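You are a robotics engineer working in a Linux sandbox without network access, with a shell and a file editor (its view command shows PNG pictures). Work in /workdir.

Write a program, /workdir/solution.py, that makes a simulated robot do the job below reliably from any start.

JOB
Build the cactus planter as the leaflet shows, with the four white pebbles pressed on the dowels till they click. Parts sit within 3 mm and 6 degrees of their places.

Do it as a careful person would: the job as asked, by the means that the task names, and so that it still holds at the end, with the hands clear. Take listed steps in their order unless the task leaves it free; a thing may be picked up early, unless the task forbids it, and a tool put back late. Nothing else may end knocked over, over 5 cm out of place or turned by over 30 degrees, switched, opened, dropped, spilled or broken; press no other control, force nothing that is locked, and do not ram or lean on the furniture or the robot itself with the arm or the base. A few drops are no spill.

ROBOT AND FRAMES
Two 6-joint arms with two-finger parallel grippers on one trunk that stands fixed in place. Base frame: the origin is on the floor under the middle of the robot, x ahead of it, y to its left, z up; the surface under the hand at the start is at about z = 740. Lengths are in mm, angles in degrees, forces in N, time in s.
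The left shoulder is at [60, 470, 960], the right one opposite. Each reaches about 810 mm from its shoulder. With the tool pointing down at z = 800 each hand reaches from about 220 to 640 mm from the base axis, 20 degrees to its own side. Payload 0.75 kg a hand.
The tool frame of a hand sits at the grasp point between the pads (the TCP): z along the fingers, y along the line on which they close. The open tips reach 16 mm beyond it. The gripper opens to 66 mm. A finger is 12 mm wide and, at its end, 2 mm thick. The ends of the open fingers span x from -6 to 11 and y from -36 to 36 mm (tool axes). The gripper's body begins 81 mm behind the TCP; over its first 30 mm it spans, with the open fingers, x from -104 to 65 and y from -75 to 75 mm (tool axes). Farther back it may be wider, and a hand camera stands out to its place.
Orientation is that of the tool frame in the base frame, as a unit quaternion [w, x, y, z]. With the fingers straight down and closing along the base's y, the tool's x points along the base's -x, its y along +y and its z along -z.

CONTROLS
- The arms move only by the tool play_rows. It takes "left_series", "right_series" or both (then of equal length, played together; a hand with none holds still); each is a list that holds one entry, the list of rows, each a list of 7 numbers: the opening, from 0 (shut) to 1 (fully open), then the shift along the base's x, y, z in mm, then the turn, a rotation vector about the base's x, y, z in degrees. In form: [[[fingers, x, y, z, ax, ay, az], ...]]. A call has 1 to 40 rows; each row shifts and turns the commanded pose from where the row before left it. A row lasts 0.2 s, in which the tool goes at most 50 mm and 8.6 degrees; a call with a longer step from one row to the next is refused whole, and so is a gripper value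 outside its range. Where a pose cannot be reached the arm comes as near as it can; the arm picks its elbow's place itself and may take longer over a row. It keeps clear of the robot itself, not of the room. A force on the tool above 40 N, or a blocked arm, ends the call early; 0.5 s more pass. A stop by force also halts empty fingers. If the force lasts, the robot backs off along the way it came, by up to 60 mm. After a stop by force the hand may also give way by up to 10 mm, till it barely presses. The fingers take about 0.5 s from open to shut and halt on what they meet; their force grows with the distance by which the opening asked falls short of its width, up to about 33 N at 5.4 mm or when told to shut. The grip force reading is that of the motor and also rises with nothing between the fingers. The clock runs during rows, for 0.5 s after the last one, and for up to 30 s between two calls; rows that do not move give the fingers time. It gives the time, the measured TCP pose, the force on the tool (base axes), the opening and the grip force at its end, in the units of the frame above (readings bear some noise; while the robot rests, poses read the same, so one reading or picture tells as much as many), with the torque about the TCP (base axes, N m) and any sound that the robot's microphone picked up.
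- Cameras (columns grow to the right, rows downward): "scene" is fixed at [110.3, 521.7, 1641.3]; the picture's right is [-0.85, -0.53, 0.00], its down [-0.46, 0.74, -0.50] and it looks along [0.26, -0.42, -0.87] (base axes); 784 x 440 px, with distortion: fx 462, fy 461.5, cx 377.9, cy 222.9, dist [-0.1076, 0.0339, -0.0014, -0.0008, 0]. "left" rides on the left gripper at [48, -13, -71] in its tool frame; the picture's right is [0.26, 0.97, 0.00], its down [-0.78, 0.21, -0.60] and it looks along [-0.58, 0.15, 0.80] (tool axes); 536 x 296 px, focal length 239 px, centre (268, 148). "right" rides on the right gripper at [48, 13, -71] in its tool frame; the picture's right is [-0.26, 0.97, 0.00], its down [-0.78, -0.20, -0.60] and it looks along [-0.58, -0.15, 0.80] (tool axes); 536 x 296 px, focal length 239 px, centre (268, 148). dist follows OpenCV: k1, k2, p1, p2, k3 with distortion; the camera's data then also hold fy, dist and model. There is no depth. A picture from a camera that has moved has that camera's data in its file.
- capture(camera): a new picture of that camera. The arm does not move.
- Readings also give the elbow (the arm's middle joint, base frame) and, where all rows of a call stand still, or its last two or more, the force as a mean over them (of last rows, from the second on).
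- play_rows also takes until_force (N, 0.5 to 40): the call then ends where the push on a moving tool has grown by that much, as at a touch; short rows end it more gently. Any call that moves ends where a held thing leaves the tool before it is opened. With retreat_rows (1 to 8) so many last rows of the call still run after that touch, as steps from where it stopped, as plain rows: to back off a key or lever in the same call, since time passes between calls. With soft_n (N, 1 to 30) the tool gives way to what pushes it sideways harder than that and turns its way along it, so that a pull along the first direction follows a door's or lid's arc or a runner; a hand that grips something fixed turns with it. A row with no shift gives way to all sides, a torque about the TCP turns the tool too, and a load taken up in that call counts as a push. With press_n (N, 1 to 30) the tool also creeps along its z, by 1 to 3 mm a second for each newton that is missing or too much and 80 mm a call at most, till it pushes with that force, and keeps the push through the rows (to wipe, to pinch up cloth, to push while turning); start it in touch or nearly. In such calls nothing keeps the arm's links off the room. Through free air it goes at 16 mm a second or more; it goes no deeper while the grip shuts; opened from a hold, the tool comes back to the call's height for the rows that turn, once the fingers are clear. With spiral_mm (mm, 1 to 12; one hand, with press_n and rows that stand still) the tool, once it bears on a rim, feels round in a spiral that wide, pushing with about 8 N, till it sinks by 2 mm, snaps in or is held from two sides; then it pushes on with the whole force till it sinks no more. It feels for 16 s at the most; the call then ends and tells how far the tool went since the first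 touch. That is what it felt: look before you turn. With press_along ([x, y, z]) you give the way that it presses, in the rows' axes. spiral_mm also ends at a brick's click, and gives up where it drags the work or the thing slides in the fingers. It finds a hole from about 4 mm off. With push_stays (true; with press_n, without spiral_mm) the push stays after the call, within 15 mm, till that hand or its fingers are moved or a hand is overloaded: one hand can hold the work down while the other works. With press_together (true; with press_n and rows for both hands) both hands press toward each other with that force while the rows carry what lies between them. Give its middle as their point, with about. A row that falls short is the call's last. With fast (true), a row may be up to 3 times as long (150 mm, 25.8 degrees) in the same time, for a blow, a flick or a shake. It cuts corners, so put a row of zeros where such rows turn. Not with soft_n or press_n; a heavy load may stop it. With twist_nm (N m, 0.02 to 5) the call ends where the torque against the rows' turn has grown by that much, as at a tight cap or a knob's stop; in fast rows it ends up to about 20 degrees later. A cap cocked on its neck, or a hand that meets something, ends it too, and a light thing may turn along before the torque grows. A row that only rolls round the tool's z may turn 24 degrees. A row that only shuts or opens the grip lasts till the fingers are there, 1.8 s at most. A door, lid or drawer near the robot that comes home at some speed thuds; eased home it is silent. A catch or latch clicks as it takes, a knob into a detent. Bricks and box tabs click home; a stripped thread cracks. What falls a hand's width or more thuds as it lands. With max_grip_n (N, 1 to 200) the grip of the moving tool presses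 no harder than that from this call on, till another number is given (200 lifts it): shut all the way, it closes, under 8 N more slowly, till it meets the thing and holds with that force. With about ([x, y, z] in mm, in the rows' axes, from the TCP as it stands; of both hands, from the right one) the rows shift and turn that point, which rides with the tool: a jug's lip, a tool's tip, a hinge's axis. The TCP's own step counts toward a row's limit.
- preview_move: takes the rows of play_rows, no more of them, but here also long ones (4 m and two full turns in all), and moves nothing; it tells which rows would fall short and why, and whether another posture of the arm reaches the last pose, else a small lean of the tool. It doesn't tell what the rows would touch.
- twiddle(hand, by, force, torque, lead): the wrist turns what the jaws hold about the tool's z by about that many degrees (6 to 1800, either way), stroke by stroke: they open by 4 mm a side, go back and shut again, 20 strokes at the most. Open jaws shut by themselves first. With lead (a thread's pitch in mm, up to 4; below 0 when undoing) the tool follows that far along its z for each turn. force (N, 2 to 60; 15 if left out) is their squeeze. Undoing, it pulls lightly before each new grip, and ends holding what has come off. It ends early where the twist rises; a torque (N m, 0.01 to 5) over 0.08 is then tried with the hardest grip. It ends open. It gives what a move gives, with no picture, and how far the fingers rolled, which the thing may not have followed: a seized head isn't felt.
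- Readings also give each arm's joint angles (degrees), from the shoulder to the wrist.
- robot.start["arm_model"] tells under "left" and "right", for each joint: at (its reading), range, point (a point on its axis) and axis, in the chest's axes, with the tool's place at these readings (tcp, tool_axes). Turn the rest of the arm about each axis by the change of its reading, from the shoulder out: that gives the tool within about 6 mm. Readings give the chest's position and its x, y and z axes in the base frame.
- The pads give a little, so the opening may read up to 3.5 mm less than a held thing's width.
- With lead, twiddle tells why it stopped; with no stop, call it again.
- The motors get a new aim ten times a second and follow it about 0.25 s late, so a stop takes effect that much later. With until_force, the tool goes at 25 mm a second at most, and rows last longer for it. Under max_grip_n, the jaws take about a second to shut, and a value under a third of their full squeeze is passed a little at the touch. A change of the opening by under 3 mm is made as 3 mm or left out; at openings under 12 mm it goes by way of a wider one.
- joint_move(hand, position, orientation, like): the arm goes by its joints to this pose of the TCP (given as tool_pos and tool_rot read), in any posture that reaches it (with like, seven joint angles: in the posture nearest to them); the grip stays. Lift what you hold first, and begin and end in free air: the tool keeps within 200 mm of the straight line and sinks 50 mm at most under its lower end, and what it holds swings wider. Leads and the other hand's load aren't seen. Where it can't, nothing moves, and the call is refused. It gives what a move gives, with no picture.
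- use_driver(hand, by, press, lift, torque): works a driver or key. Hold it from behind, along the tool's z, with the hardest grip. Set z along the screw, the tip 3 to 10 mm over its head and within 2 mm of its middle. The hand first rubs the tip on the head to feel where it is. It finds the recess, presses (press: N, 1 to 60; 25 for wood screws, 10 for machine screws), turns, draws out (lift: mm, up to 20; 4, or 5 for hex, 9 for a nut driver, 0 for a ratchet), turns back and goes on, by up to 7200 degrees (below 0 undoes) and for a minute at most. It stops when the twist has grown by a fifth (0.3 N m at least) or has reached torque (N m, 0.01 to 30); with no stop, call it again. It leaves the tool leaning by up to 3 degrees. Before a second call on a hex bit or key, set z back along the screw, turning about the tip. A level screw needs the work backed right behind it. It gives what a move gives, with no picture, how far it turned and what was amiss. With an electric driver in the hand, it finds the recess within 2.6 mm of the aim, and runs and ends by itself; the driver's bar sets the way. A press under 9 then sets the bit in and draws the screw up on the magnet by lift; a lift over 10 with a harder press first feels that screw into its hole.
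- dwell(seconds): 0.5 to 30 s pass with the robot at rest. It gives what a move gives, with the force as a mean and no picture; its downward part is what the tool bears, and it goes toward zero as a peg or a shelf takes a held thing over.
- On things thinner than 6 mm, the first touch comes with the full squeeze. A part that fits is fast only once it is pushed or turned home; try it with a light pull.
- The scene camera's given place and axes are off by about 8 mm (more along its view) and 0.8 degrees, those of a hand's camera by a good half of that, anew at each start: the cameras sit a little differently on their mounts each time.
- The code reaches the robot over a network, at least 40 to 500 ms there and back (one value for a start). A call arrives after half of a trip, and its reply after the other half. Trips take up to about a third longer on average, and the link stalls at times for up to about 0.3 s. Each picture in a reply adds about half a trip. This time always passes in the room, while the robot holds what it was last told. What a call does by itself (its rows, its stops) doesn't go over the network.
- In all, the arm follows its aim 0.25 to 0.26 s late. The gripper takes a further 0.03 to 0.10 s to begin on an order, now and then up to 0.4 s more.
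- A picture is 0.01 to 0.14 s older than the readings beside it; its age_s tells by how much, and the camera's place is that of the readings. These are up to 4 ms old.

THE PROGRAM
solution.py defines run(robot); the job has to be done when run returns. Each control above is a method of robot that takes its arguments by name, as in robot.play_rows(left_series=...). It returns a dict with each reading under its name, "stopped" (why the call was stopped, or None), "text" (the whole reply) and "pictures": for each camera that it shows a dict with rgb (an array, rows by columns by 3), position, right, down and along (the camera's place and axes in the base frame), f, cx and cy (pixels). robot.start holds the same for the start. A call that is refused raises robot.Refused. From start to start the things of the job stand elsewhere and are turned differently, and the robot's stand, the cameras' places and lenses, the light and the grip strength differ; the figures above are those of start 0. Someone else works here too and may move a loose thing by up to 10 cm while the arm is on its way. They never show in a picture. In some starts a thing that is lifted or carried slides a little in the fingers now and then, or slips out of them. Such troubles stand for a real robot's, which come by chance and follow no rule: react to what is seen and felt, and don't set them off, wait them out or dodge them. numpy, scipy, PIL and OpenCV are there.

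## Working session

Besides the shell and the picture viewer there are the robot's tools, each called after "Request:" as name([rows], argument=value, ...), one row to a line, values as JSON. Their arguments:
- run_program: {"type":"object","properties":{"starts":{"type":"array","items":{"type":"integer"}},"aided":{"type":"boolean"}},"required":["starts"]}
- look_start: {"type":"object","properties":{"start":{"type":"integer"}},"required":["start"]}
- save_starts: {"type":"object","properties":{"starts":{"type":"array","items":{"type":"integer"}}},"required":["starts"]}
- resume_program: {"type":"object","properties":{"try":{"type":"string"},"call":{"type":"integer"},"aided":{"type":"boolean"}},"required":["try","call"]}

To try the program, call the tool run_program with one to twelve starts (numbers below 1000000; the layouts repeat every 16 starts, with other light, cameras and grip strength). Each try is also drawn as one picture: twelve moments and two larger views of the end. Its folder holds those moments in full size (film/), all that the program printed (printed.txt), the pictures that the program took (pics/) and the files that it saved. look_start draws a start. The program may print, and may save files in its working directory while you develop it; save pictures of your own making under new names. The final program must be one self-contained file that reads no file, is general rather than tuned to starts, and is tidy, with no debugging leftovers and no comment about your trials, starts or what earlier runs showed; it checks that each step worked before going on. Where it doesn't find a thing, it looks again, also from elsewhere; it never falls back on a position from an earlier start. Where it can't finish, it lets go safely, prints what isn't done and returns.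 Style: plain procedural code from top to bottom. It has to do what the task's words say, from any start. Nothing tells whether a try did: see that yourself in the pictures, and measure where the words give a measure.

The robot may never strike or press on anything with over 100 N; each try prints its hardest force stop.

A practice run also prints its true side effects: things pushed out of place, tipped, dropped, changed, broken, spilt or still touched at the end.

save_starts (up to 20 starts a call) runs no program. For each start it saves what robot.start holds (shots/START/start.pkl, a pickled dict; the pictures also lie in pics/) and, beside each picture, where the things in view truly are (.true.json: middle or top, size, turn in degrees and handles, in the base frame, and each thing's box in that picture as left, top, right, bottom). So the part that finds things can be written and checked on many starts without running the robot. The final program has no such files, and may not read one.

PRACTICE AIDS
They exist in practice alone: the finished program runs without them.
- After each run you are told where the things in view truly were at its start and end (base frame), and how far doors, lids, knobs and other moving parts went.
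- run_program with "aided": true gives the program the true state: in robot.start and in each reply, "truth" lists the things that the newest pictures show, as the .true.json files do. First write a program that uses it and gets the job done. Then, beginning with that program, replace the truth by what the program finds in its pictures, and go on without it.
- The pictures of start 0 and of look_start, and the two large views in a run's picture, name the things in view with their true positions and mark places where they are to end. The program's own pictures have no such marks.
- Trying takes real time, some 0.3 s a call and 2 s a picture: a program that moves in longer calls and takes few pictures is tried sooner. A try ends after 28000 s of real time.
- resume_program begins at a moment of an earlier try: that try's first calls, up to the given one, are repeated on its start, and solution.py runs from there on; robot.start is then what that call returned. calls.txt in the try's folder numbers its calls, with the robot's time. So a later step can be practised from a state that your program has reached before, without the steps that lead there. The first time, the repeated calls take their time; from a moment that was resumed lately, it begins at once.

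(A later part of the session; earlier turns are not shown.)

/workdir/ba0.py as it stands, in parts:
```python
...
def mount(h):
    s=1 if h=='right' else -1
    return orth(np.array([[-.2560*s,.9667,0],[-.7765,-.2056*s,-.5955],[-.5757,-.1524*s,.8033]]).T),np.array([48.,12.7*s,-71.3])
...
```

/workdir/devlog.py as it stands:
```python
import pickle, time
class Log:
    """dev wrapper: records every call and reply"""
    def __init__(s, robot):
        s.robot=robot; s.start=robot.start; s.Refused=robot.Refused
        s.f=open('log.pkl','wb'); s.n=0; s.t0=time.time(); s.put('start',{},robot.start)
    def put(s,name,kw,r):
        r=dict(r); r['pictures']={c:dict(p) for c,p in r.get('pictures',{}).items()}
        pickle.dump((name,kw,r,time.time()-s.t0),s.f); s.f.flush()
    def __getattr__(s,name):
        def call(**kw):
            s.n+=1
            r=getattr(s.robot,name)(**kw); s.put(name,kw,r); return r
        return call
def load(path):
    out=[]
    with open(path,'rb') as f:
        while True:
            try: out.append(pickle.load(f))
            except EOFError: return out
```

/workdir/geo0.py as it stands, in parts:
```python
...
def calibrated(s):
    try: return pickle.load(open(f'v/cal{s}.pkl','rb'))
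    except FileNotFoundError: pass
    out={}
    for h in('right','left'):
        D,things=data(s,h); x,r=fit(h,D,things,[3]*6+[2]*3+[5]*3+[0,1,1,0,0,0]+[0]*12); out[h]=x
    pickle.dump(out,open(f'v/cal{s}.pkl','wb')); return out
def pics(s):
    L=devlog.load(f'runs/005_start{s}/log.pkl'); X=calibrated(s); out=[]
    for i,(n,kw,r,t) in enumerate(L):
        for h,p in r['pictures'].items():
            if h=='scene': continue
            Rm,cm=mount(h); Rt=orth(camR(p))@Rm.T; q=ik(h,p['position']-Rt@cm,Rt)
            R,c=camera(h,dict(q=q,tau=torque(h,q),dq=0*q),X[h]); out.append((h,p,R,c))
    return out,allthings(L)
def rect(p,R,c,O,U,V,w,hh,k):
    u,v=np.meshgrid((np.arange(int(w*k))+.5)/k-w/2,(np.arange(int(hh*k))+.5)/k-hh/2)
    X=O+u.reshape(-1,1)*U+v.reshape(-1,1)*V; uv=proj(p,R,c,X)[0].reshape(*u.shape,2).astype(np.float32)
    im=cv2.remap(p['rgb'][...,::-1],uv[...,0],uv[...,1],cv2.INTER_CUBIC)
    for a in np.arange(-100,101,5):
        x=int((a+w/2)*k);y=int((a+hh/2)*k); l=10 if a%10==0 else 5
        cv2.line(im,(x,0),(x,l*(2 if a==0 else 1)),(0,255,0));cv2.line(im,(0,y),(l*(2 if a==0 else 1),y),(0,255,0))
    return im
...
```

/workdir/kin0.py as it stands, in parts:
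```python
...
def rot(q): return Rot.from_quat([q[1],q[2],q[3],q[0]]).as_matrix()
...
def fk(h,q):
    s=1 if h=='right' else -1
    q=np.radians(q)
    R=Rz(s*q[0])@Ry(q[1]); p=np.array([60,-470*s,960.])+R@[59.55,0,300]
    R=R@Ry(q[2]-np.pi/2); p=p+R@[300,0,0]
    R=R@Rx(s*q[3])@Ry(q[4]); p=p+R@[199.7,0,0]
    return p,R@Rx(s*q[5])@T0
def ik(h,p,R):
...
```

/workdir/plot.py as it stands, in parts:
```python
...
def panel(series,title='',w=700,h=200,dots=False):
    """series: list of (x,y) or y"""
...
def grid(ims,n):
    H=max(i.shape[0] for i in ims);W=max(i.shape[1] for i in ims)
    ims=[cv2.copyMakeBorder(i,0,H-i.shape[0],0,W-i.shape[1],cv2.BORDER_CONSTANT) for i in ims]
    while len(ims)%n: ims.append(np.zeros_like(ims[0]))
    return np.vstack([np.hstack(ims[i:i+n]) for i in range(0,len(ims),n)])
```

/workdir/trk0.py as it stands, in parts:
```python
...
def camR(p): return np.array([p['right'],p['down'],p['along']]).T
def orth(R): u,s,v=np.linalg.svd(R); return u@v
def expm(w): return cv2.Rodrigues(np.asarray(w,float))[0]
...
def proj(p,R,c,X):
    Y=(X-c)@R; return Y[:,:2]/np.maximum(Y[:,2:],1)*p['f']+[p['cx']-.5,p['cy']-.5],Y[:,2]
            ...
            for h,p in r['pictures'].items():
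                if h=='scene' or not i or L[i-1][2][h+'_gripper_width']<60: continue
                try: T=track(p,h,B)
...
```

View /workdir/v/a.png

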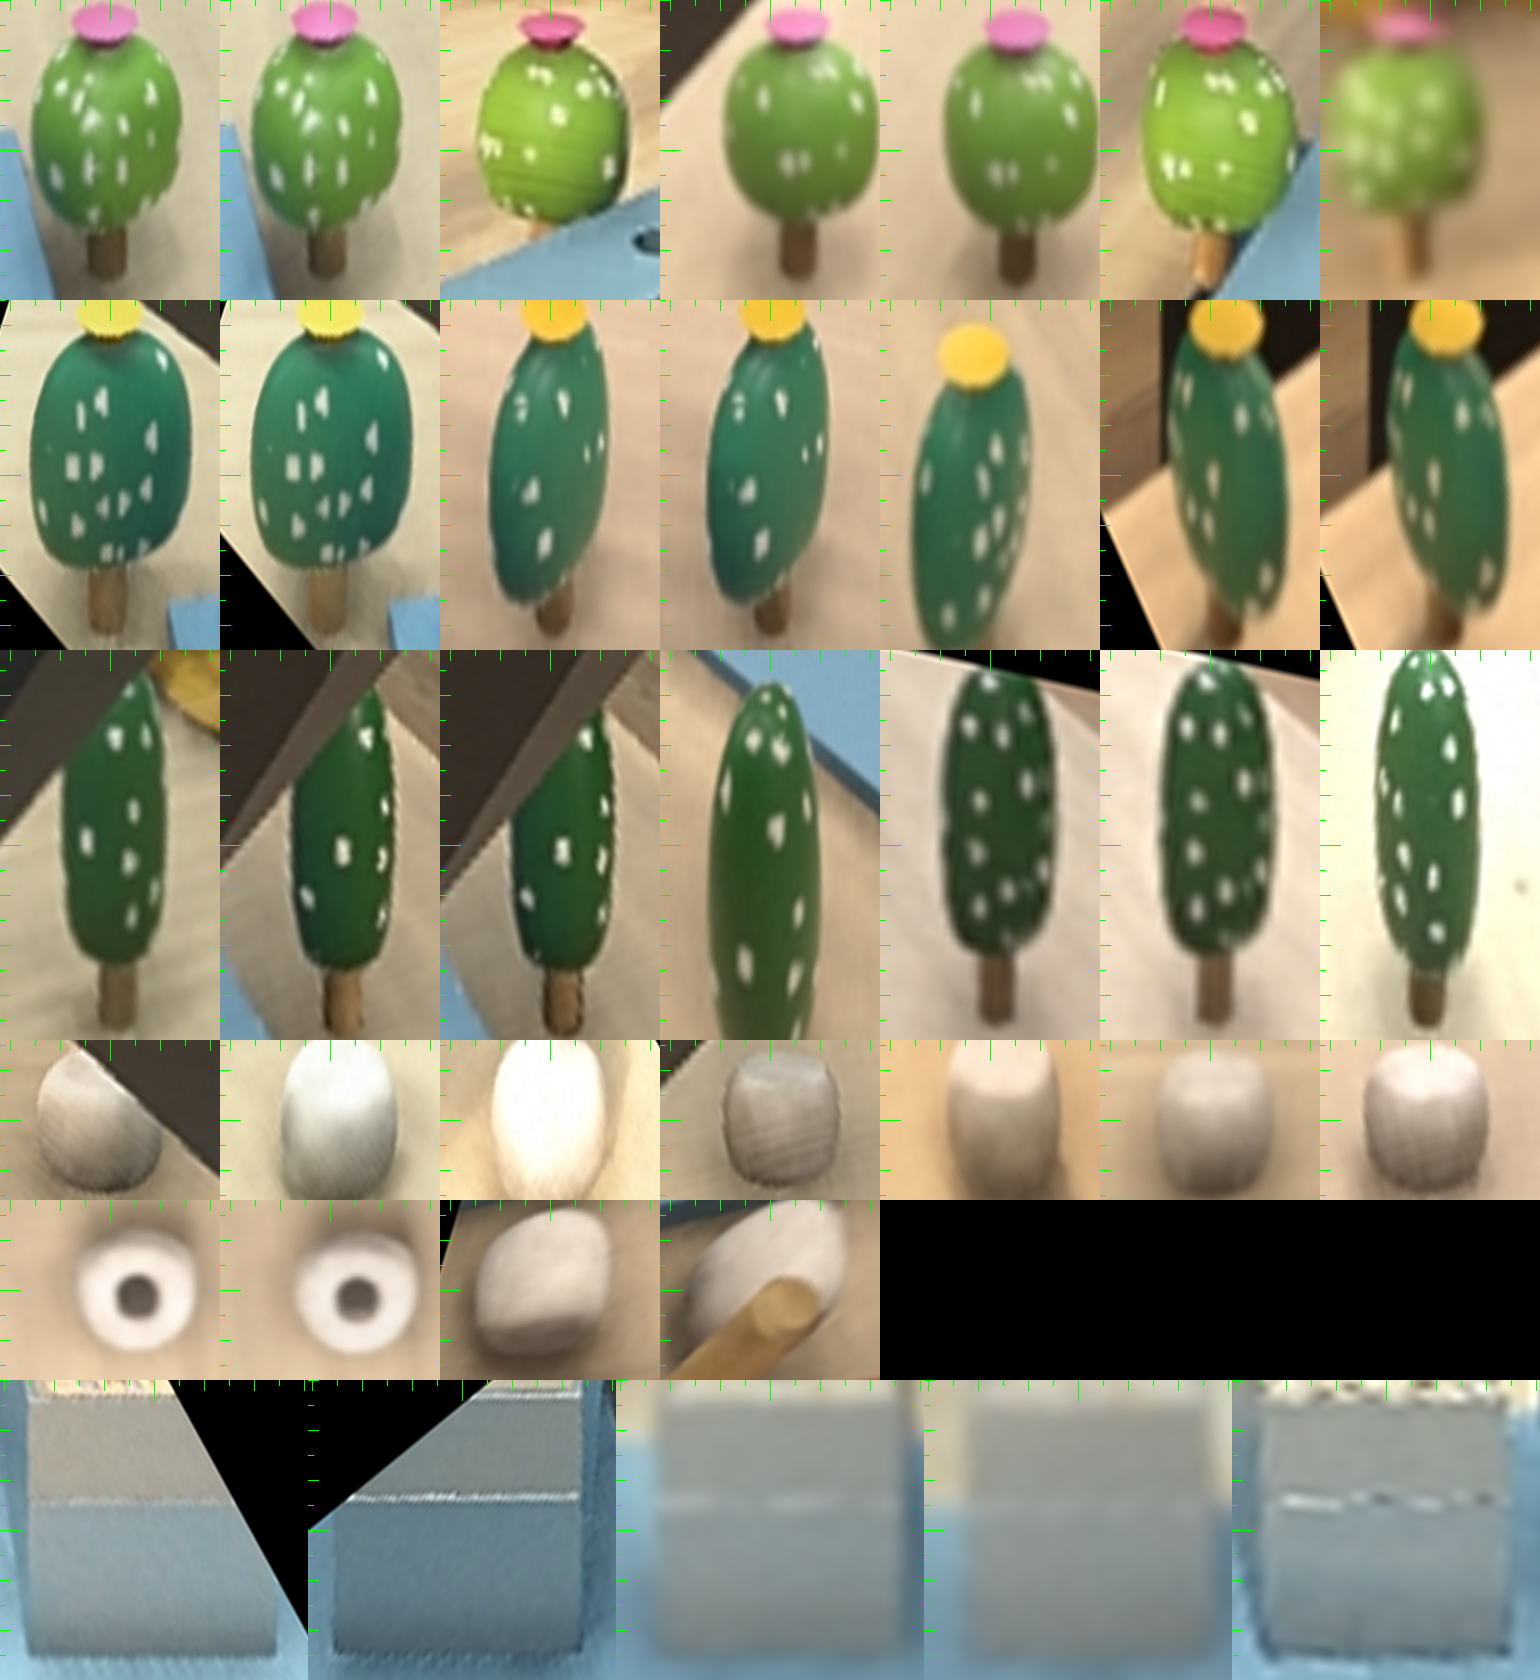

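```bash
cd /workdir
cat > solution.py <<'E'
import numpy as np, cv2, os, sys, pickle
sys.path.insert(0,'/workdir')
import devlog
from kin0 import *
def run(robot):
    robot=devlog.Log(robot)
    r=robot.start
    rng=np.random.default_rng(1)
    D=np.diag([-1.,1,-1]); out=[]
    h='right' if int(os.getcwd().split('start')[-1])%2 else 'left'; s=1 if h=='right' else -1
    o='left' if h=='right' else 'right'
    r=robot.joint_move(hand=o,position=[330,560*s,1050],orientation=[0,0,1,0])
    r=robot.joint_move(hand=h,position=[380,-100*s,900],orientation=[0,0,1,0])
    cmd=ik(h,np.array([380,-100*s,900.]),D)
    read=lambda:ik(h,np.array(r[h+'_tool_pos']),rot(r[h+'_tool_rot']))
    def play(Q):
        nonlocal r,cmd
        P=[fk(h,q) for q in [cmd]+Q]
        rows=[[1.0,*map(float,b[0]-a[0]),*map(float,np.degrees(Rot.from_matrix(b[1]@a[1].T).as_rotvec()))] for a,b in zip(P,P[1:])]
        r=robot.play_rows(**{h+'_series':[rows]}); cmd=Q[-1]
    half=np.array([.33,.85,.6,.25,.2,.3]); mid=np.array([0,.1,-.9,0,.3,0])
    for rep in range(3):
      home=np.array([[380,-100*s,900.],[390,-20*s,880],[420,-250*s,890]][rep])
      for mode in ('hold0','hold3','ramp','dither','norelax'):
        for k in range(10):
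            q0=read()
            if k%5==0: tp=home+rng.normal(size=3)*12
            elif k%5==4: tp=tp+[0,0,-5]
            qt=ik(h,tp,D); d=qt-q0; sg=np.where(abs(d)>.04,np.sign(d),0)
            n=max(1,int(np.abs(d).max()/3)+1)
            peak=qt+mid+sg*half; rest=qt+mid
            st=q0+mid+sg*half
            Q=[st+(peak-st)*(i+1)/n for i in range(n)]
            if mode=='hold0': Q+=[peak,rest]
            if mode=='hold3': Q+=[peak]*3+[rest]
            if mode=='ramp': Q=[st+(peak-st)*(1-(1-(i+1)/(n+4))**2) for i in range(n+4)]+[peak,rest]
            if mode=='norelax': Q+=[peak]
            if mode=='dither':
                Q=[q0+mid+d*(i+1)/n for i in range(n)]
                for i,a in enumerate([1.7,1.55,1.4,1.25,1.1,1.0,.9,.8]): Q+=[rest+half*a*(-1)**i*np.array([1,1,-1,1,1,1])]
                Q+=[rest]
            play(Q); q1=read()
            q2=q1
            if k%5 in(0,3):
                r=robot.dwell(seconds=1); q2=read()
            out.append((rep,mode,k,q0,qt,peak,rest,q1,q2,tp,mid.copy(),half.copy()))
            if mode!='dither': mid=mid+.3*(qt-q1)*(sg!=0)
            else: mid=mid+.6*(qt-q1)
    pickle.dump((h,out),open('out.pkl','wb'))
E
```

```text
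(no output)
```

Request:
run_program(starts=[20,21,23])

```text
start 20: the program ran to its end; ended at 354 s after 212 calls; force stops 0; side effects: none; picture: runs/006_start20/film.png
truly, at the start (base frame, mm): planter base middle [545.0, 134.0, 774.0], turned -168.0 degrees; long slat middle [460.0, 261.0, 754.0], turned 0.0 degrees; long slat middle [460.0, 313.0, 754.0], turned 0.0 degrees; long slat middle [460.0, 417.0, 754.0], turned 0.0 degrees; long slat middle [469.0, 479.0, 754.0], turned -9.0 degrees; short slat middle [298.0, 310.0, 746.0], turned 72.0 degrees; short slat middle [625.0, 294.0, 746.0], turned -81.0 degrees; gravel bed middle [457.0, -175.0, 774.0], turned -90.0 degrees; round pebble cactus middle [328.0, -245.0, 765.0], turned -47.0 degrees; tall pebble cactus middle [578.0, -67.0, 775.0], turned 162.0 degrees; flat pebble cactus middle [586.0, -258.0, 771.0], turned -47.0 degrees; pebble finial middle [373.0, 172.0, 750.0], turned -10.0 degrees; pebble finial middle [339.0, -333.0, 750.0], turned 130.0 degrees; pebble finial middle [530.0, 8.0, 750.0], turned -27.0 degrees; pebble finial middle [669.0, -263.0, 750.0], turned -91.0 degrees; slat board middle [460.0, 365.0, 744.0], turned -90.0 degrees
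truly, at the end (base frame, mm): planter base middle [545.0, 134.0, 774.0], turned -168.0 degrees; long slat middle [460.0, 261.0, 754.0], turned 0.0 degrees; long slat middle [460.0, 313.0, 754.0], turned 0.0 degrees; long slat middle [460.0, 417.0, 754.0], turned 0.0 degrees; long slat middle [469.0, 479.0, 754.0], turned -9.0 degrees; short slat middle [298.0, 310.0, 746.0], turned 72.0 degrees; short slat middle [625.0, 294.0, 746.0], turned -81.0 degrees; gravel bed middle [457.0, -175.0, 774.0], turned -90.0 degrees; round pebble cactus middle [328.0, -245.0, 765.0], turned -47.0 degrees; tall pebble cactus middle [578.0, -67.0, 775.0], turned 162.0 degrees; flat pebble cactus middle [586.0, -258.0, 771.0], turned -47.0 degrees; pebble finial middle [373.0, 172.0, 750.0], turned -10.0 degrees; pebble finial middle [339.0, -333.0, 750.0], turned 130.0 degrees; pebble finial middle [530.0, 8.0, 750.0], turned -27.0 degrees; pebble finial middle [669.0, -263.0, 750.0], turned -91.0 degrees; slat board middle [460.0, 365.0, 744.0], turned -90.0 degrees

start 21: the program ran to its end; ended at 401 s after 212 calls; force stops 0; side effects: none; picture: runs/006_start21/film.png
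truly, at the start (base frame, mm): planter base middle [577.0, -27.0, 774.0], turned -94.0 degrees; long slat middle [406.0, 79.0, 752.0], turned 124.0 degrees; long slat middle [463.0, 212.0, 754.0], turned 4.0 degrees; long slat middle [455.0, 316.0, 754.0], turned 4.0 degrees; long slat middle [451.0, 368.0, 754.0], turned 4.0 degrees; short slat middle [468.0, 471.0, 746.0], turned 135.0 degrees; short slat middle [548.0, 129.0, 753.0], turned -143.0 degrees; gravel bed middle [457.0, -275.0, 774.0], turned -90.0 degrees; round pebble cactus middle [384.0, -193.0, 766.0], turned 27.0 degrees; tall pebble cactus middle [352.0, -71.0, 775.0], turned -173.0 degrees; flat pebble cactus middle [586.0, -357.0, 771.0], turned 163.0 degrees; pebble finial middle [363.0, -482.0, 750.0], turned 179.0 degrees; pebble finial middle [623.0, -430.0, 750.0], turned 19.0 degrees; pebble finial middle [438.0, -460.0, 750.0], turned 111.0 degrees; pebble finial middle [430.0, -48.0, 750.0], turned 117.0 degrees; cactus board middle [460.0, -275.0, 753.0], turned -90.0 degrees
truly, at the end (base frame, mm): planter base middle [577.0, -27.0, 774.0], turned -94.0 degrees; long slat middle [406.0, 79.0, 752.0], turned 124.0 degrees; long slat middle [463.0, 212.0, 754.0], turned 4.0 degrees; long slat middle [455.0, 316.0, 754.0], turned 4.0 degrees; long slat middle [451.0, 368.0, 754.0], turned 4.0 degrees; short slat middle [468.0, 471.0, 746.0], turned 135.0 degrees; short slat middle [548.0, 129.0, 753.0], turned -143.0 degrees; gravel bed middle [457.0, -275.0, 774.0], turned -90.0 degrees; round pebble cactus middle [384.0, -193.0, 766.0], turned 27.0 degrees; tall pebble cactus middle [352.0, -71.0, 775.0], turned -173.0 degrees; flat pebble cactus middle [586.0, -357.0,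 771.0], turned 163.0 degrees; pebble finial middle [363.0, -482.0, 750.0], turned 179.0 degrees; pebble finial middle [623.0, -430.0, 750.0], turned 19.0 degrees; pebble finial middle [438.0, -460.0, 750.0], turned 111.0 degrees; pebble finial middle [430.0, -48.0, 750.0], turned 117.0 degrees; cactus board middle [460.0, -275.0, 753.0], turned -90.0 degrees

start 23: the program ran to its end; ended at 385 s after 212 calls; force stops 0; side effects: none; picture: runs/006_start23/film.png
truly, at the start (base frame, mm): planter base middle [515.0, -5.0, 774.0], turned -7.0 degrees; long slat middle [600.0, 106.0, 751.0], turned 1.0 degrees; long slat middle [489.0, 205.0, 754.0], turned -8.0 degrees; long slat middle [503.0, 309.0, 754.0], turned -8.0 degrees; long slat middle [510.0, 360.0, 754.0], turned -8.0 degrees; short slat middle [356.0, 116.0, 746.0], turned 143.0 degrees; short slat middle [560.0, 248.0, 754.0], turned -8.0 degrees; gravel bed middle [457.0, -275.0, 774.0], turned -90.0 degrees; round pebble cactus middle [525.0, -150.0, 765.0], turned -142.0 degrees; tall pebble cactus middle [617.0, -164.0, 775.0], turned -180.0 degrees; flat pebble cactus middle [349.0, -29.0, 771.0], turned 104.0 degrees; pebble finial middle [581.0, -251.0, 750.0], turned 34.0 degrees; pebble finial middle [324.0, 27.0, 750.0], turned 29.0 degrees; pebble finial middle [312.0, -268.0, 750.0], turned -171.0 degrees; pebble finial middle [390.0, -436.0, 750.0], turned -165.0 degrees; slat board middle [496.0, 257.0, 744.0], turned -98.0 degrees
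truly, at the end (base frame, mm): planter base middle [515.0, -5.0, 774.0], turned -7.0 degrees; long slat middle [600.0, 106.0, 751.0], turned 1.0 degrees; long slat middle [489.0, 205.0, 754.0], turned -8.0 degrees; long slat middle [503.0, 309.0, 754.0], turned -8.0 degrees; long slat middle [510.0, 360.0, 754.0], turned -8.0 degrees; short slat middle [356.0, 116.0, 746.0], turned 143.0 degrees; short slat middle [560.0, 248.0, 754.0], turned -8.0 degrees; gravel bed middle [457.0, -275.0, 774.0], turned -90.0 degrees; tall pebble cactus middle [617.0, -164.0, 775.0], turned -180.0 degrees; flat pebble cactus middle [349.0, -29.0, 771.0], turned 104.0 degrees; pebble finial middle [581.0, -251.0, 750.0], turned 34.0 degrees; pebble finial middle [312.0, -268.0, 750.0], turned -171.0 degrees; pebble finial middle [390.0, -436.0, 750.0], turned -165.0 degrees; cactus board middle [460.0, -275.0, 753.0], turned -90.0 degrees
```

```bash
cd /workdir; cat > t.py <<'E'
import pickle,glob,numpy as np,plot,cv2
from kin0 import *
np.set_printoptions(precision=2,suppress=True,linewidth=200)
ims=[]
for f in sorted(glob.glob('runs/006_*/out.pkl')):
    h,O=pickle.load(open(f,'rb')); print(f,h,O[49][10],O[99][10],O[-1][10])
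    for m in ('hold0','hold3','ramp','dither','norelax'):
        E=np.array([[np.linalg.norm((fk(h,o[7])[0]-o[9])[:2]) for o in O if o[1]==m and o[2]%5==k] for k in range(5)])
        cr=np.array([[np.linalg.norm(fk(h,o[8])[0]-fk(h,o[7])[0]) for o in O if o[1]==m and o[2]%5==k] for k in (0,3)])
        print('  ',m,'xy err by iter',E.mean(1),'creep',cr.mean(1),'joint sd',np.std([o[7]-o[4] for o in O if o[1]==m and o[2]%5],axis=0))
    ims.append(np.vstack([plot.panel([([np.clip(o[4][j]-o[3][j],-1,1) for o in O if o[1]==m],[(o[5]-o[7])[j] for o in O if o[1]==m]) for m in('hold0','hold3','ramp','norelax')],f'j{j} peak-final vs wanted step',w=520,h=170,dots=True) for j in range(6)]))
cv2.imwrite('v/a.png',np.hstack(ims))
E
python3 t.py
```

```text
runs/006_start20/out.pkl left [ 0.05 -1.19 -0.56 -0.01  0.07  0.03] [-0.08 -1.62 -0.19  0.14 -0.19 -0.1 ] [-0.12 -1.2  -0.43  0.24  0.36 -0.09]
   hold0 xy err by iter [0.97 0.91 1.32 1.05 0.93] creep [0.26 0.3 ] joint sd [0.08 0.25 0.24 0.16 0.2  0.12]
   hold3 xy err by iter [1.95 1.85 1.17 1.36 1.58] creep [0.46 0.2 ] joint sd [0.11 0.22 0.34 0.17 0.21 0.15]
   ramp xy err by iter [1.42 0.86 1.41 1.12 1.44] creep [0.3  0.25] joint sd [0.08 0.24 0.23 0.13 0.27 0.13]
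   dither xy err by iter [1.06 0.97 0.73 0.72 0.97] creep [0.24 0.19] joint sd [0.05 0.15 0.25 0.13 0.26 0.17]
   norelax xy err by iter [2.29 1.67 0.91 1.06 1.41] creep [0.3  0.41] joint sd [0.12 0.21 0.42 0.22 0.31 0.2 ]
runs/006_start21/out.pkl right [-0.03 -1.06 -0.85  0.17  0.11  0.11] [-0.08 -1.32 -0.66  0.16  0.03  0.01] [-0.15 -1.08 -0.74  0.15  0.18 -0.08]
   hold0 xy err by iter [1.28 0.99 0.79 1.27 0.97] creep [0.2  0.47] joint sd [0.07 0.27 0.26 0.15 0.24 0.16]
   hold3 xy err by iter [1.71 1.01 0.91 0.92 1.66] creep [0.37 0.18] joint sd [0.08 0.18 0.22 0.12 0.25 0.21]
   ramp xy err by iter [1.45 1.35 1.7  1.66 0.84] creep [0.23 0.45] joint sd [0.08 0.2  0.25 0.13 0.28 0.12]
   dither xy err by iter [1.23 0.52 0.5  0.84 0.94] creep [0.27 0.23] joint sd [0.05 0.12 0.21 0.11 0.23 0.15]
   norelax xy err by iter [1.62 1.09 0.89 1.07 1.04] creep [0.33 0.51] joint sd [0.07 0.2  0.36 0.24 0.24 0.18]
runs/006_start23/out.pkl right [-0.09 -1.21 -0.69  0.07  0.12 -0.06] [-0.09 -1.77 -0.09  0.08 -0.16 -0.05] [-0.09 -1.18 -0.6   0.05  0.19 -0.17]
   hold0 xy err by iter [0.85 1.07 1.68 1.09 1.41] creep [0.22 0.27] joint sd [0.06 0.27 0.24 0.14 0.26 0.1 ]
   hold3 xy err by iter [1.89 1.21 1.14 1.28 1.37] creep [0.36 0.45] joint sd [0.06 0.18 0.26 0.15 0.17 0.15]
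   ramp xy err by iter [1.23 1.57 1.83 1.16 1.33] creep [0.25 0.4 ] joint sd [0.04 0.11 0.26 0.15 0.27 0.14]
   dither xy err by iter [1.25 1.04 0.52 0.6  0.8 ] creep [0.31 0.21] joint sd [0.06 0.09 0.18 0.09 0.26 0.15]
   norelax xy err by iter [1.97 1.34 1.06 1.23 1.05] creep [0.39 0.46] joint sd [0.1  0.12 0.22 0.17 0.2  0.14]
```

View /workdir/v/a.png

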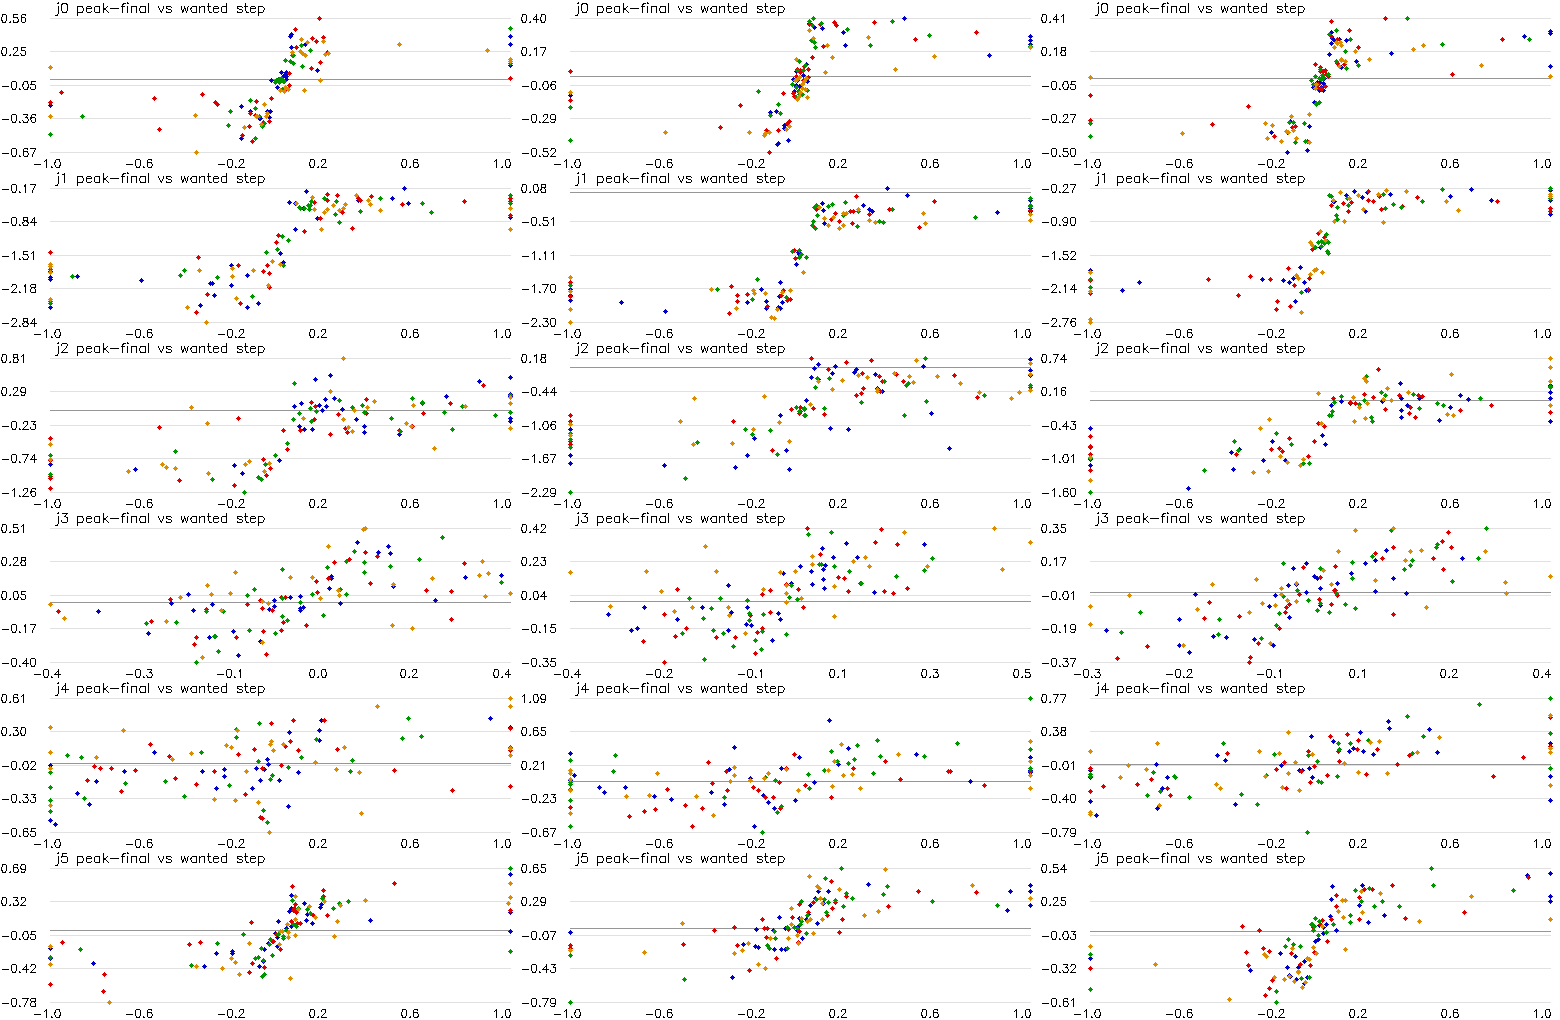

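```bash
cd /workdir
cat > t.py <<'E'
from geo0 import *
xs=np.arange(-45,55,1.);ys=np.arange(-3,50,1.);zs=np.arange(-85,22,1.)
V=np.stack(np.meshgrid(xs,ys,zs,indexing='ij'),-1).reshape(-1,3); bad=np.zeros(len(V));seen=np.zeros(len(V))
tips=[]
for s in(0,3,5,8,10,11):
    L=devlog.load(f'runs/005_start{s}/log.pkl'); X=calibrated(s)
    for h in('left','right'):
        Rm,cm=mount(h); x=X[h]; Rc=expm(np.radians(x[6:9]))@Rm; c=cm+x[9:12]
        P=[(r['pictures'][h],L[i-1][2][h+'_gripper_width']) for i,(n,kw,r,t) in enumerate(L) if i and h in r['pictures']]
        A=np.percentile([p['rgb'].mean(2) for p,w in P if w>60],80,axis=0)
        for I,w in [(A,66.)]+[(p['rgb'].mean(2),w) for p,w in P if w<60]:
            bg=I>.62*np.percentile(I[:80],60)
            for sg in(1,-1):
                uv,z=proj(P[0][0],Rc,c,(V+[0,w/2,0])*[1,sg,1]); u=uv.round().astype(int); ok=(z>5)&(u>=0).all(1)&(u<[536,296]).all(1)
                seen+=ok; bad[ok]+=bg[u[ok,1],u[ok,0]]
F=((bad<=.12*seen)&(seen>8)).reshape(len(xs),len(ys),len(zs))
ims=[]
for z in (17,15,12,8,4,0,-5,-10,-15,-20,-30,-40,-50,-60):
    k=int(z-zs[0]); S=F[:,:,k]; U=(seen<=8).reshape(F.shape)[:,:,k]
    im=cv2.resize((S*255+U*70).astype(np.uint8).T,None,fx=3,fy=3,interpolation=0); im=cv2.cvtColor(im,8)
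    cv2.line(im,(136,0),(136,200),(0,255,0));cv2.line(im,(0,10),(300,10),(0,255,0));cv2.putText(im,str(z),(5,150),0,.5,(0,255,255)); ims.append(im)
    if S[:,3:].any(): print(z,'x at y=1',xs[S[:,4]][[0,-1]] if S[:,4].any() else None,'x',xs[S.any(1)][[0,-1]],'y',ys[S.any(0)][[0,-1]])
cv2.imwrite('v/a.png',plot.grid(ims,5))
E
python3 t.py
```

```text
17 x at y=1 None x [-45.   5.] y [ 2. 49.]
15 x at y=1 [-2.  7.] x [-45.   7.] y [ 1. 49.]
12 x at y=1 [-2.  8.] x [-45.   8.] y [ 1. 49.]
8 x at y=1 [-2.  9.] x [-45.   9.] y [ 1. 49.]
4 x at y=1 [-1. 11.] x [-45.  11.] y [ 1. 49.]
0 x at y=1 [ 0. 12.] x [-45.  12.] y [ 1. 49.]
-5 x at y=1 [ 1. 13.] x [-45.  13.] y [ 1. 49.]
-10 x at y=1 [ 1. 15.] x [-45.  15.] y [ 0. 49.]
-15 x at y=1 [ 1. 16.] x [-45.  16.] y [-1. 49.]
-20 x at y=1 [ 0. 17.] x [-45.  18.] y [-1. 49.]
-30 x at y=1 [-1. 20.] x [-45.  21.] y [-2. 49.]
-40 x at y=1 [ 1. 23.] x [-45.  24.] y [-3. 48.]
-50 x at y=1 [20. 26.] x [-33.  29.] y [-3. 41.]
-60 x at y=1 None x [-2. 35.] y [ 2. 30.]
```

View /workdir/v/a.png

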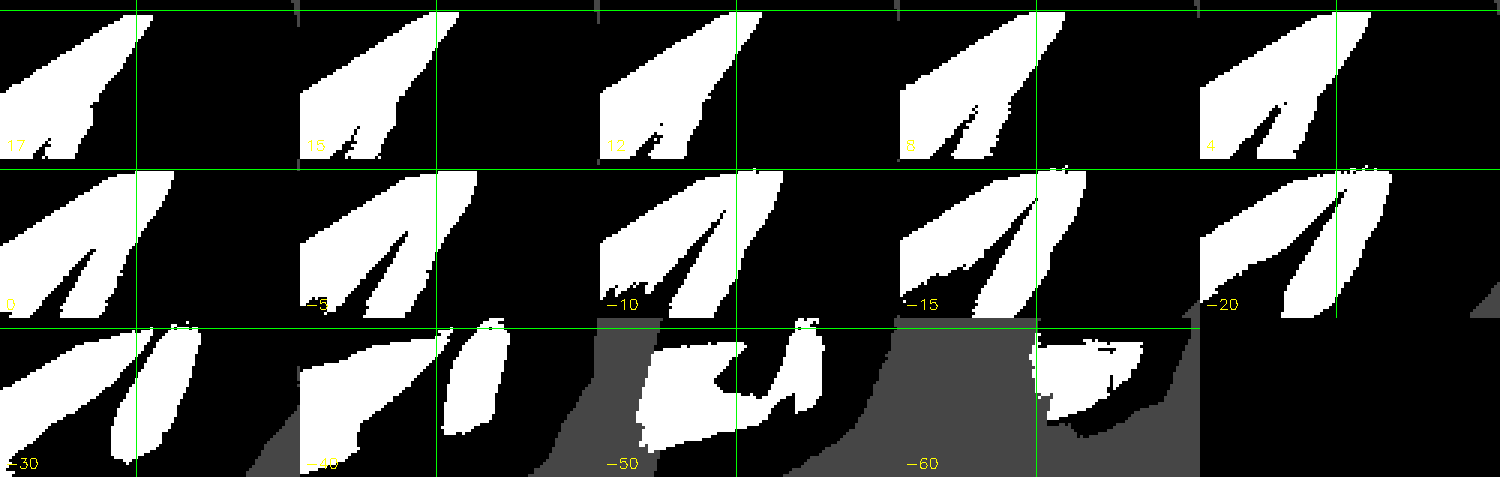

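```bash
cd /workdir; cat > t.py <<'E'
from geo0 import *
ims=[]
for s,h in((5,'right'),(10,'left'),(3,'right')):
        L=devlog.load(f'runs/005_start{s}/log.pkl'); X=calibrated(s)
        Rm,cm=mount(h); x=X[h]; Rc=expm(np.radians(x[6:9]))@Rm; c=cm+x[9:12]
        P=[(r['pictures'][h],L[i-1][2][h+'_gripper_width']) for i,(n,kw,r,t) in enumerate(L) if i and h in r['pictures']]
        p=dict(P[0][0]); A=np.mean([p['rgb'] for p,w in P if w>60],axis=0); p['rgb']=(255*(A/255)**.6).astype(np.uint8)
        sg=-1 if h=='right' else 1
        ims.append(rect(p,Rc,c,np.array([0,33*sg,-20.]),np.array([1.,0,0]),np.array([0,0,1.]),70,90,3.6))
        n=np.array([.28,0,-1.]); ims.append(rect(p,Rc,c,np.array([17.6,33*sg,-20.]),np.array([0,sg,0.]),-n,70,90,3.6))
cv2.imwrite('v/a.png',plot.grid(ims,6))
E
python3 t.py
```

```text
(no output)
```

View /workdir/v/a.png

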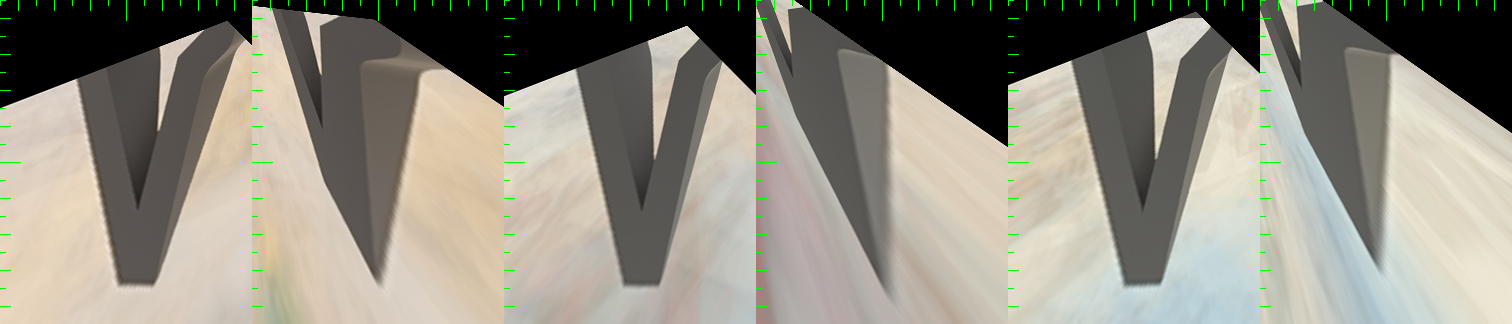

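```bash
cd /workdir
python3 - <<'E'
import pickle,numpy as np
from kin0 import *
from trk0 import camR,orth
np.set_printoptions(precision=4,suppress=True)
for h in('left','right'):
    A=[];B=[]
    for s in range(16):
        d=pickle.load(open(f'shots/{s}/start.pkl','rb')); R=rot(d[h+'_tool_rot']); p=d['pictures'][h]
        A.append(R.T@camR(p));B.append(R.T@(p['position']-d[h+'_tool_pos']))
    print(orth(np.mean(A,0)).T,np.mean(B,0),np.std(B,0))
print({round(pickle.load(open(f'shots/{s}/start.pkl','rb'))['pictures']['left']['f'],1) for s in range(16)})
E
mkdir -p src; cat > src/p1_geometry.py <<'E'
"""Builds the cactus planter: slats over the dowels, pebbles, gravel bed, cacti.

The hand cameras first survey the table. These pictures calibrate both arms and show
where the parts lie. Each part is then looked at from nearby, taken, put in its place
and checked. Lengths are in mm, angles in radians, poses are 4 x 4 matrices.
"""
from types import SimpleNamespace

import cv2
import numpy as np
from scipy.spatial import ConvexHull
from scipy.spatial.transform import Rotation

cv2.setNumThreads(1)

DEG = np.pi / 180
TABLE = 740.0
HANDS = ("left", "right")
SIDE = {"left": -1, "right": 1}
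UP = np.array([0.0, 0.0, 1.0])


class Trouble(Exception):
    """A step did not work out."""


# ---------------------------------------------------------------- poses

def turn(axis, angle):
    """The pose that turns about x, y or z (axis 0, 1 or 2); angle may be an array."""
    angle = np.asarray(angle, float)
    out = np.tile(np.eye(4), angle.shape + (1, 1))
    i, j = (axis + 1) % 3, (axis + 2) % 3
    out[..., i, i] = out[..., j, j] = np.cos(angle)
    out[..., j, i] = np.sin(angle)
    out[..., i, j] = -np.sin(angle)
    return out


def shift(x=0.0, y=0.0, z=0.0):
    out = np.eye(4)
    out[:3, 3] = x, y, z
    return out


def nudge(step):
    """The pose given by a rotation vector and a shift."""
    out = shift(*step[3:])
    out[:3, :3] = cv2.Rodrigues(np.array(step[:3], float))[0]
    return out


def step_of(pose):
    """The inverse of nudge."""
    return np.r_[Rotation.from_matrix(pose[:3, :3]).as_rotvec(), pose[:3, 3]]


def inverse(pose):
    return np.linalg.inv(pose)


def apply(pose, points):
    return np.asarray(points, float) @ pose[:3, :3].T + pose[:3, 3]


def length(vectors):
    return np.linalg.norm(vectors, axis=-1)


def yaw_of(pose):
    return np.arctan2(pose[1, 0], pose[0, 0])


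def lean_of(pose):
    """The angle between the pose's z axis and the vertical."""
    return np.arccos(np.clip(pose[2, 2], -1, 1))


def flat_pose(x, y, z, yaw):
    return shift(x, y, z) @ turn(2, yaw)


# ---------------------------------------------------------------- the arms

UPPER_ARM = (59.55, 0.0, 300.0)
FOREARM = 300.0
WRIST_TO_TCP = 199.7
TOOL_DOWN = turn(1, np.pi)
JOINT_LOW = np.array([-170, -100, 13, -170, 5, -173]) * DEG
JOINT_HIGH = np.array([170, 69.6, 175, 170, 125, 173]) * DEG
PAD_X = 2.8
TIP_Z = 16.0
FULL_OPENING = 66.0


def shoulder(hand):
    return np.array([60.0, -470.0 * SIDE[hand], 960.0])


def arm_links(hand, joints):
    """The frames after each of the six joints, and the tool's."""
    side = SIDE[hand]
    links = [shift(*shoulder(hand)) @ turn(2, side * joints[..., 0])]
    links.append(links[-1] @ turn(1, joints[..., 1]))
    links.append(links[-1] @ shift(*UPPER_ARM) @ turn(1, joints[..., 2] - np.pi / 2))
    links.append(links[-1] @ shift(FOREARM) @ turn(0, side * joints[..., 3]))
    links.append(links[-1] @ turn(1, joints[..., 4]))
    links.append(links[-1] @ turn(0, side * joints[..., 5]))
    return links, links[-1] @ shift(WRIST_TO_TCP) @ turn(1, np.pi / 2)


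def tool_at(hand, joints):
    return arm_links(hand, joints)[1]


def joints_for(hand, tool):
    """Joint angles for one or many tool poses; a pose out of reach gives a straight arm."""
    side = SIDE[hand]
    wrist = tool[..., :3, 3] - WRIST_TO_TCP * tool[..., :3, 2] - shoulder(hand)
    heading = np.arctan2(wrist[..., 1], wrist[..., 0])
    rise = np.arctan2(wrist[..., 2], length(wrist[..., :2]))
    span, upper = length(wrist), length(UPPER_ARM)
    over = np.arccos(np.clip((upper**2 + span**2 - FOREARM**2) / (2 * upper * span), -1, 1))
    under = np.arccos(np.clip((FOREARM**2 + span**2 - upper**2) / (2 * FOREARM * span), -1, 1))
    lift = np.arctan2(UPPER_ARM[2], UPPER_ARM[0]) - rise - over
    rest = turn(1, rise - under) @ turn(2, -heading) @ tool @ turn(1, -np.pi / 2)
    return np.stack([side * heading, lift, np.pi / 2 + under - rise - lift,
                     side * np.arctan2(rest[..., 1, 0], -rest[..., 2, 0]),
                     np.arccos(np.clip(rest[..., 0, 0], -1, 1)),
                     side * np.arctan2(rest[..., 0, 1], rest[..., 0, 2])], -1)


def stated_mount(hand):
    """The hand camera's pose in the tool frame, before calibration."""
    side = SIDE[hand]
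    axes = np.array([[-0.2553 * side, 0.9669, 0.0], [-0.7765, -0.2050 * side, -0.5958],
                     [-0.5761, -0.1521 * side, 0.8031]])
    mount = shift(48.1, 12.7 * side, -71.3)
    mount[:3, :3] = Rotation.from_matrix(axes.T).as_matrix()
    return mount


E
```

```text
[[ 0.2567  0.9665  0.0003]
 [-0.7756  0.2062 -0.5966]
 [-0.5767  0.1529  0.8025]] [ 48.1799 -12.7699 -71.4023] [0.4989 0.3576 0.1717]
[[-0.2561  0.9666 -0.0002]
 [-0.7757 -0.2057 -0.5967]
 [-0.5768 -0.1527  0.8025]] [ 48.1379  12.9424 -70.9093] [0.7193 0.8507 0.1687]
{238.9}
```

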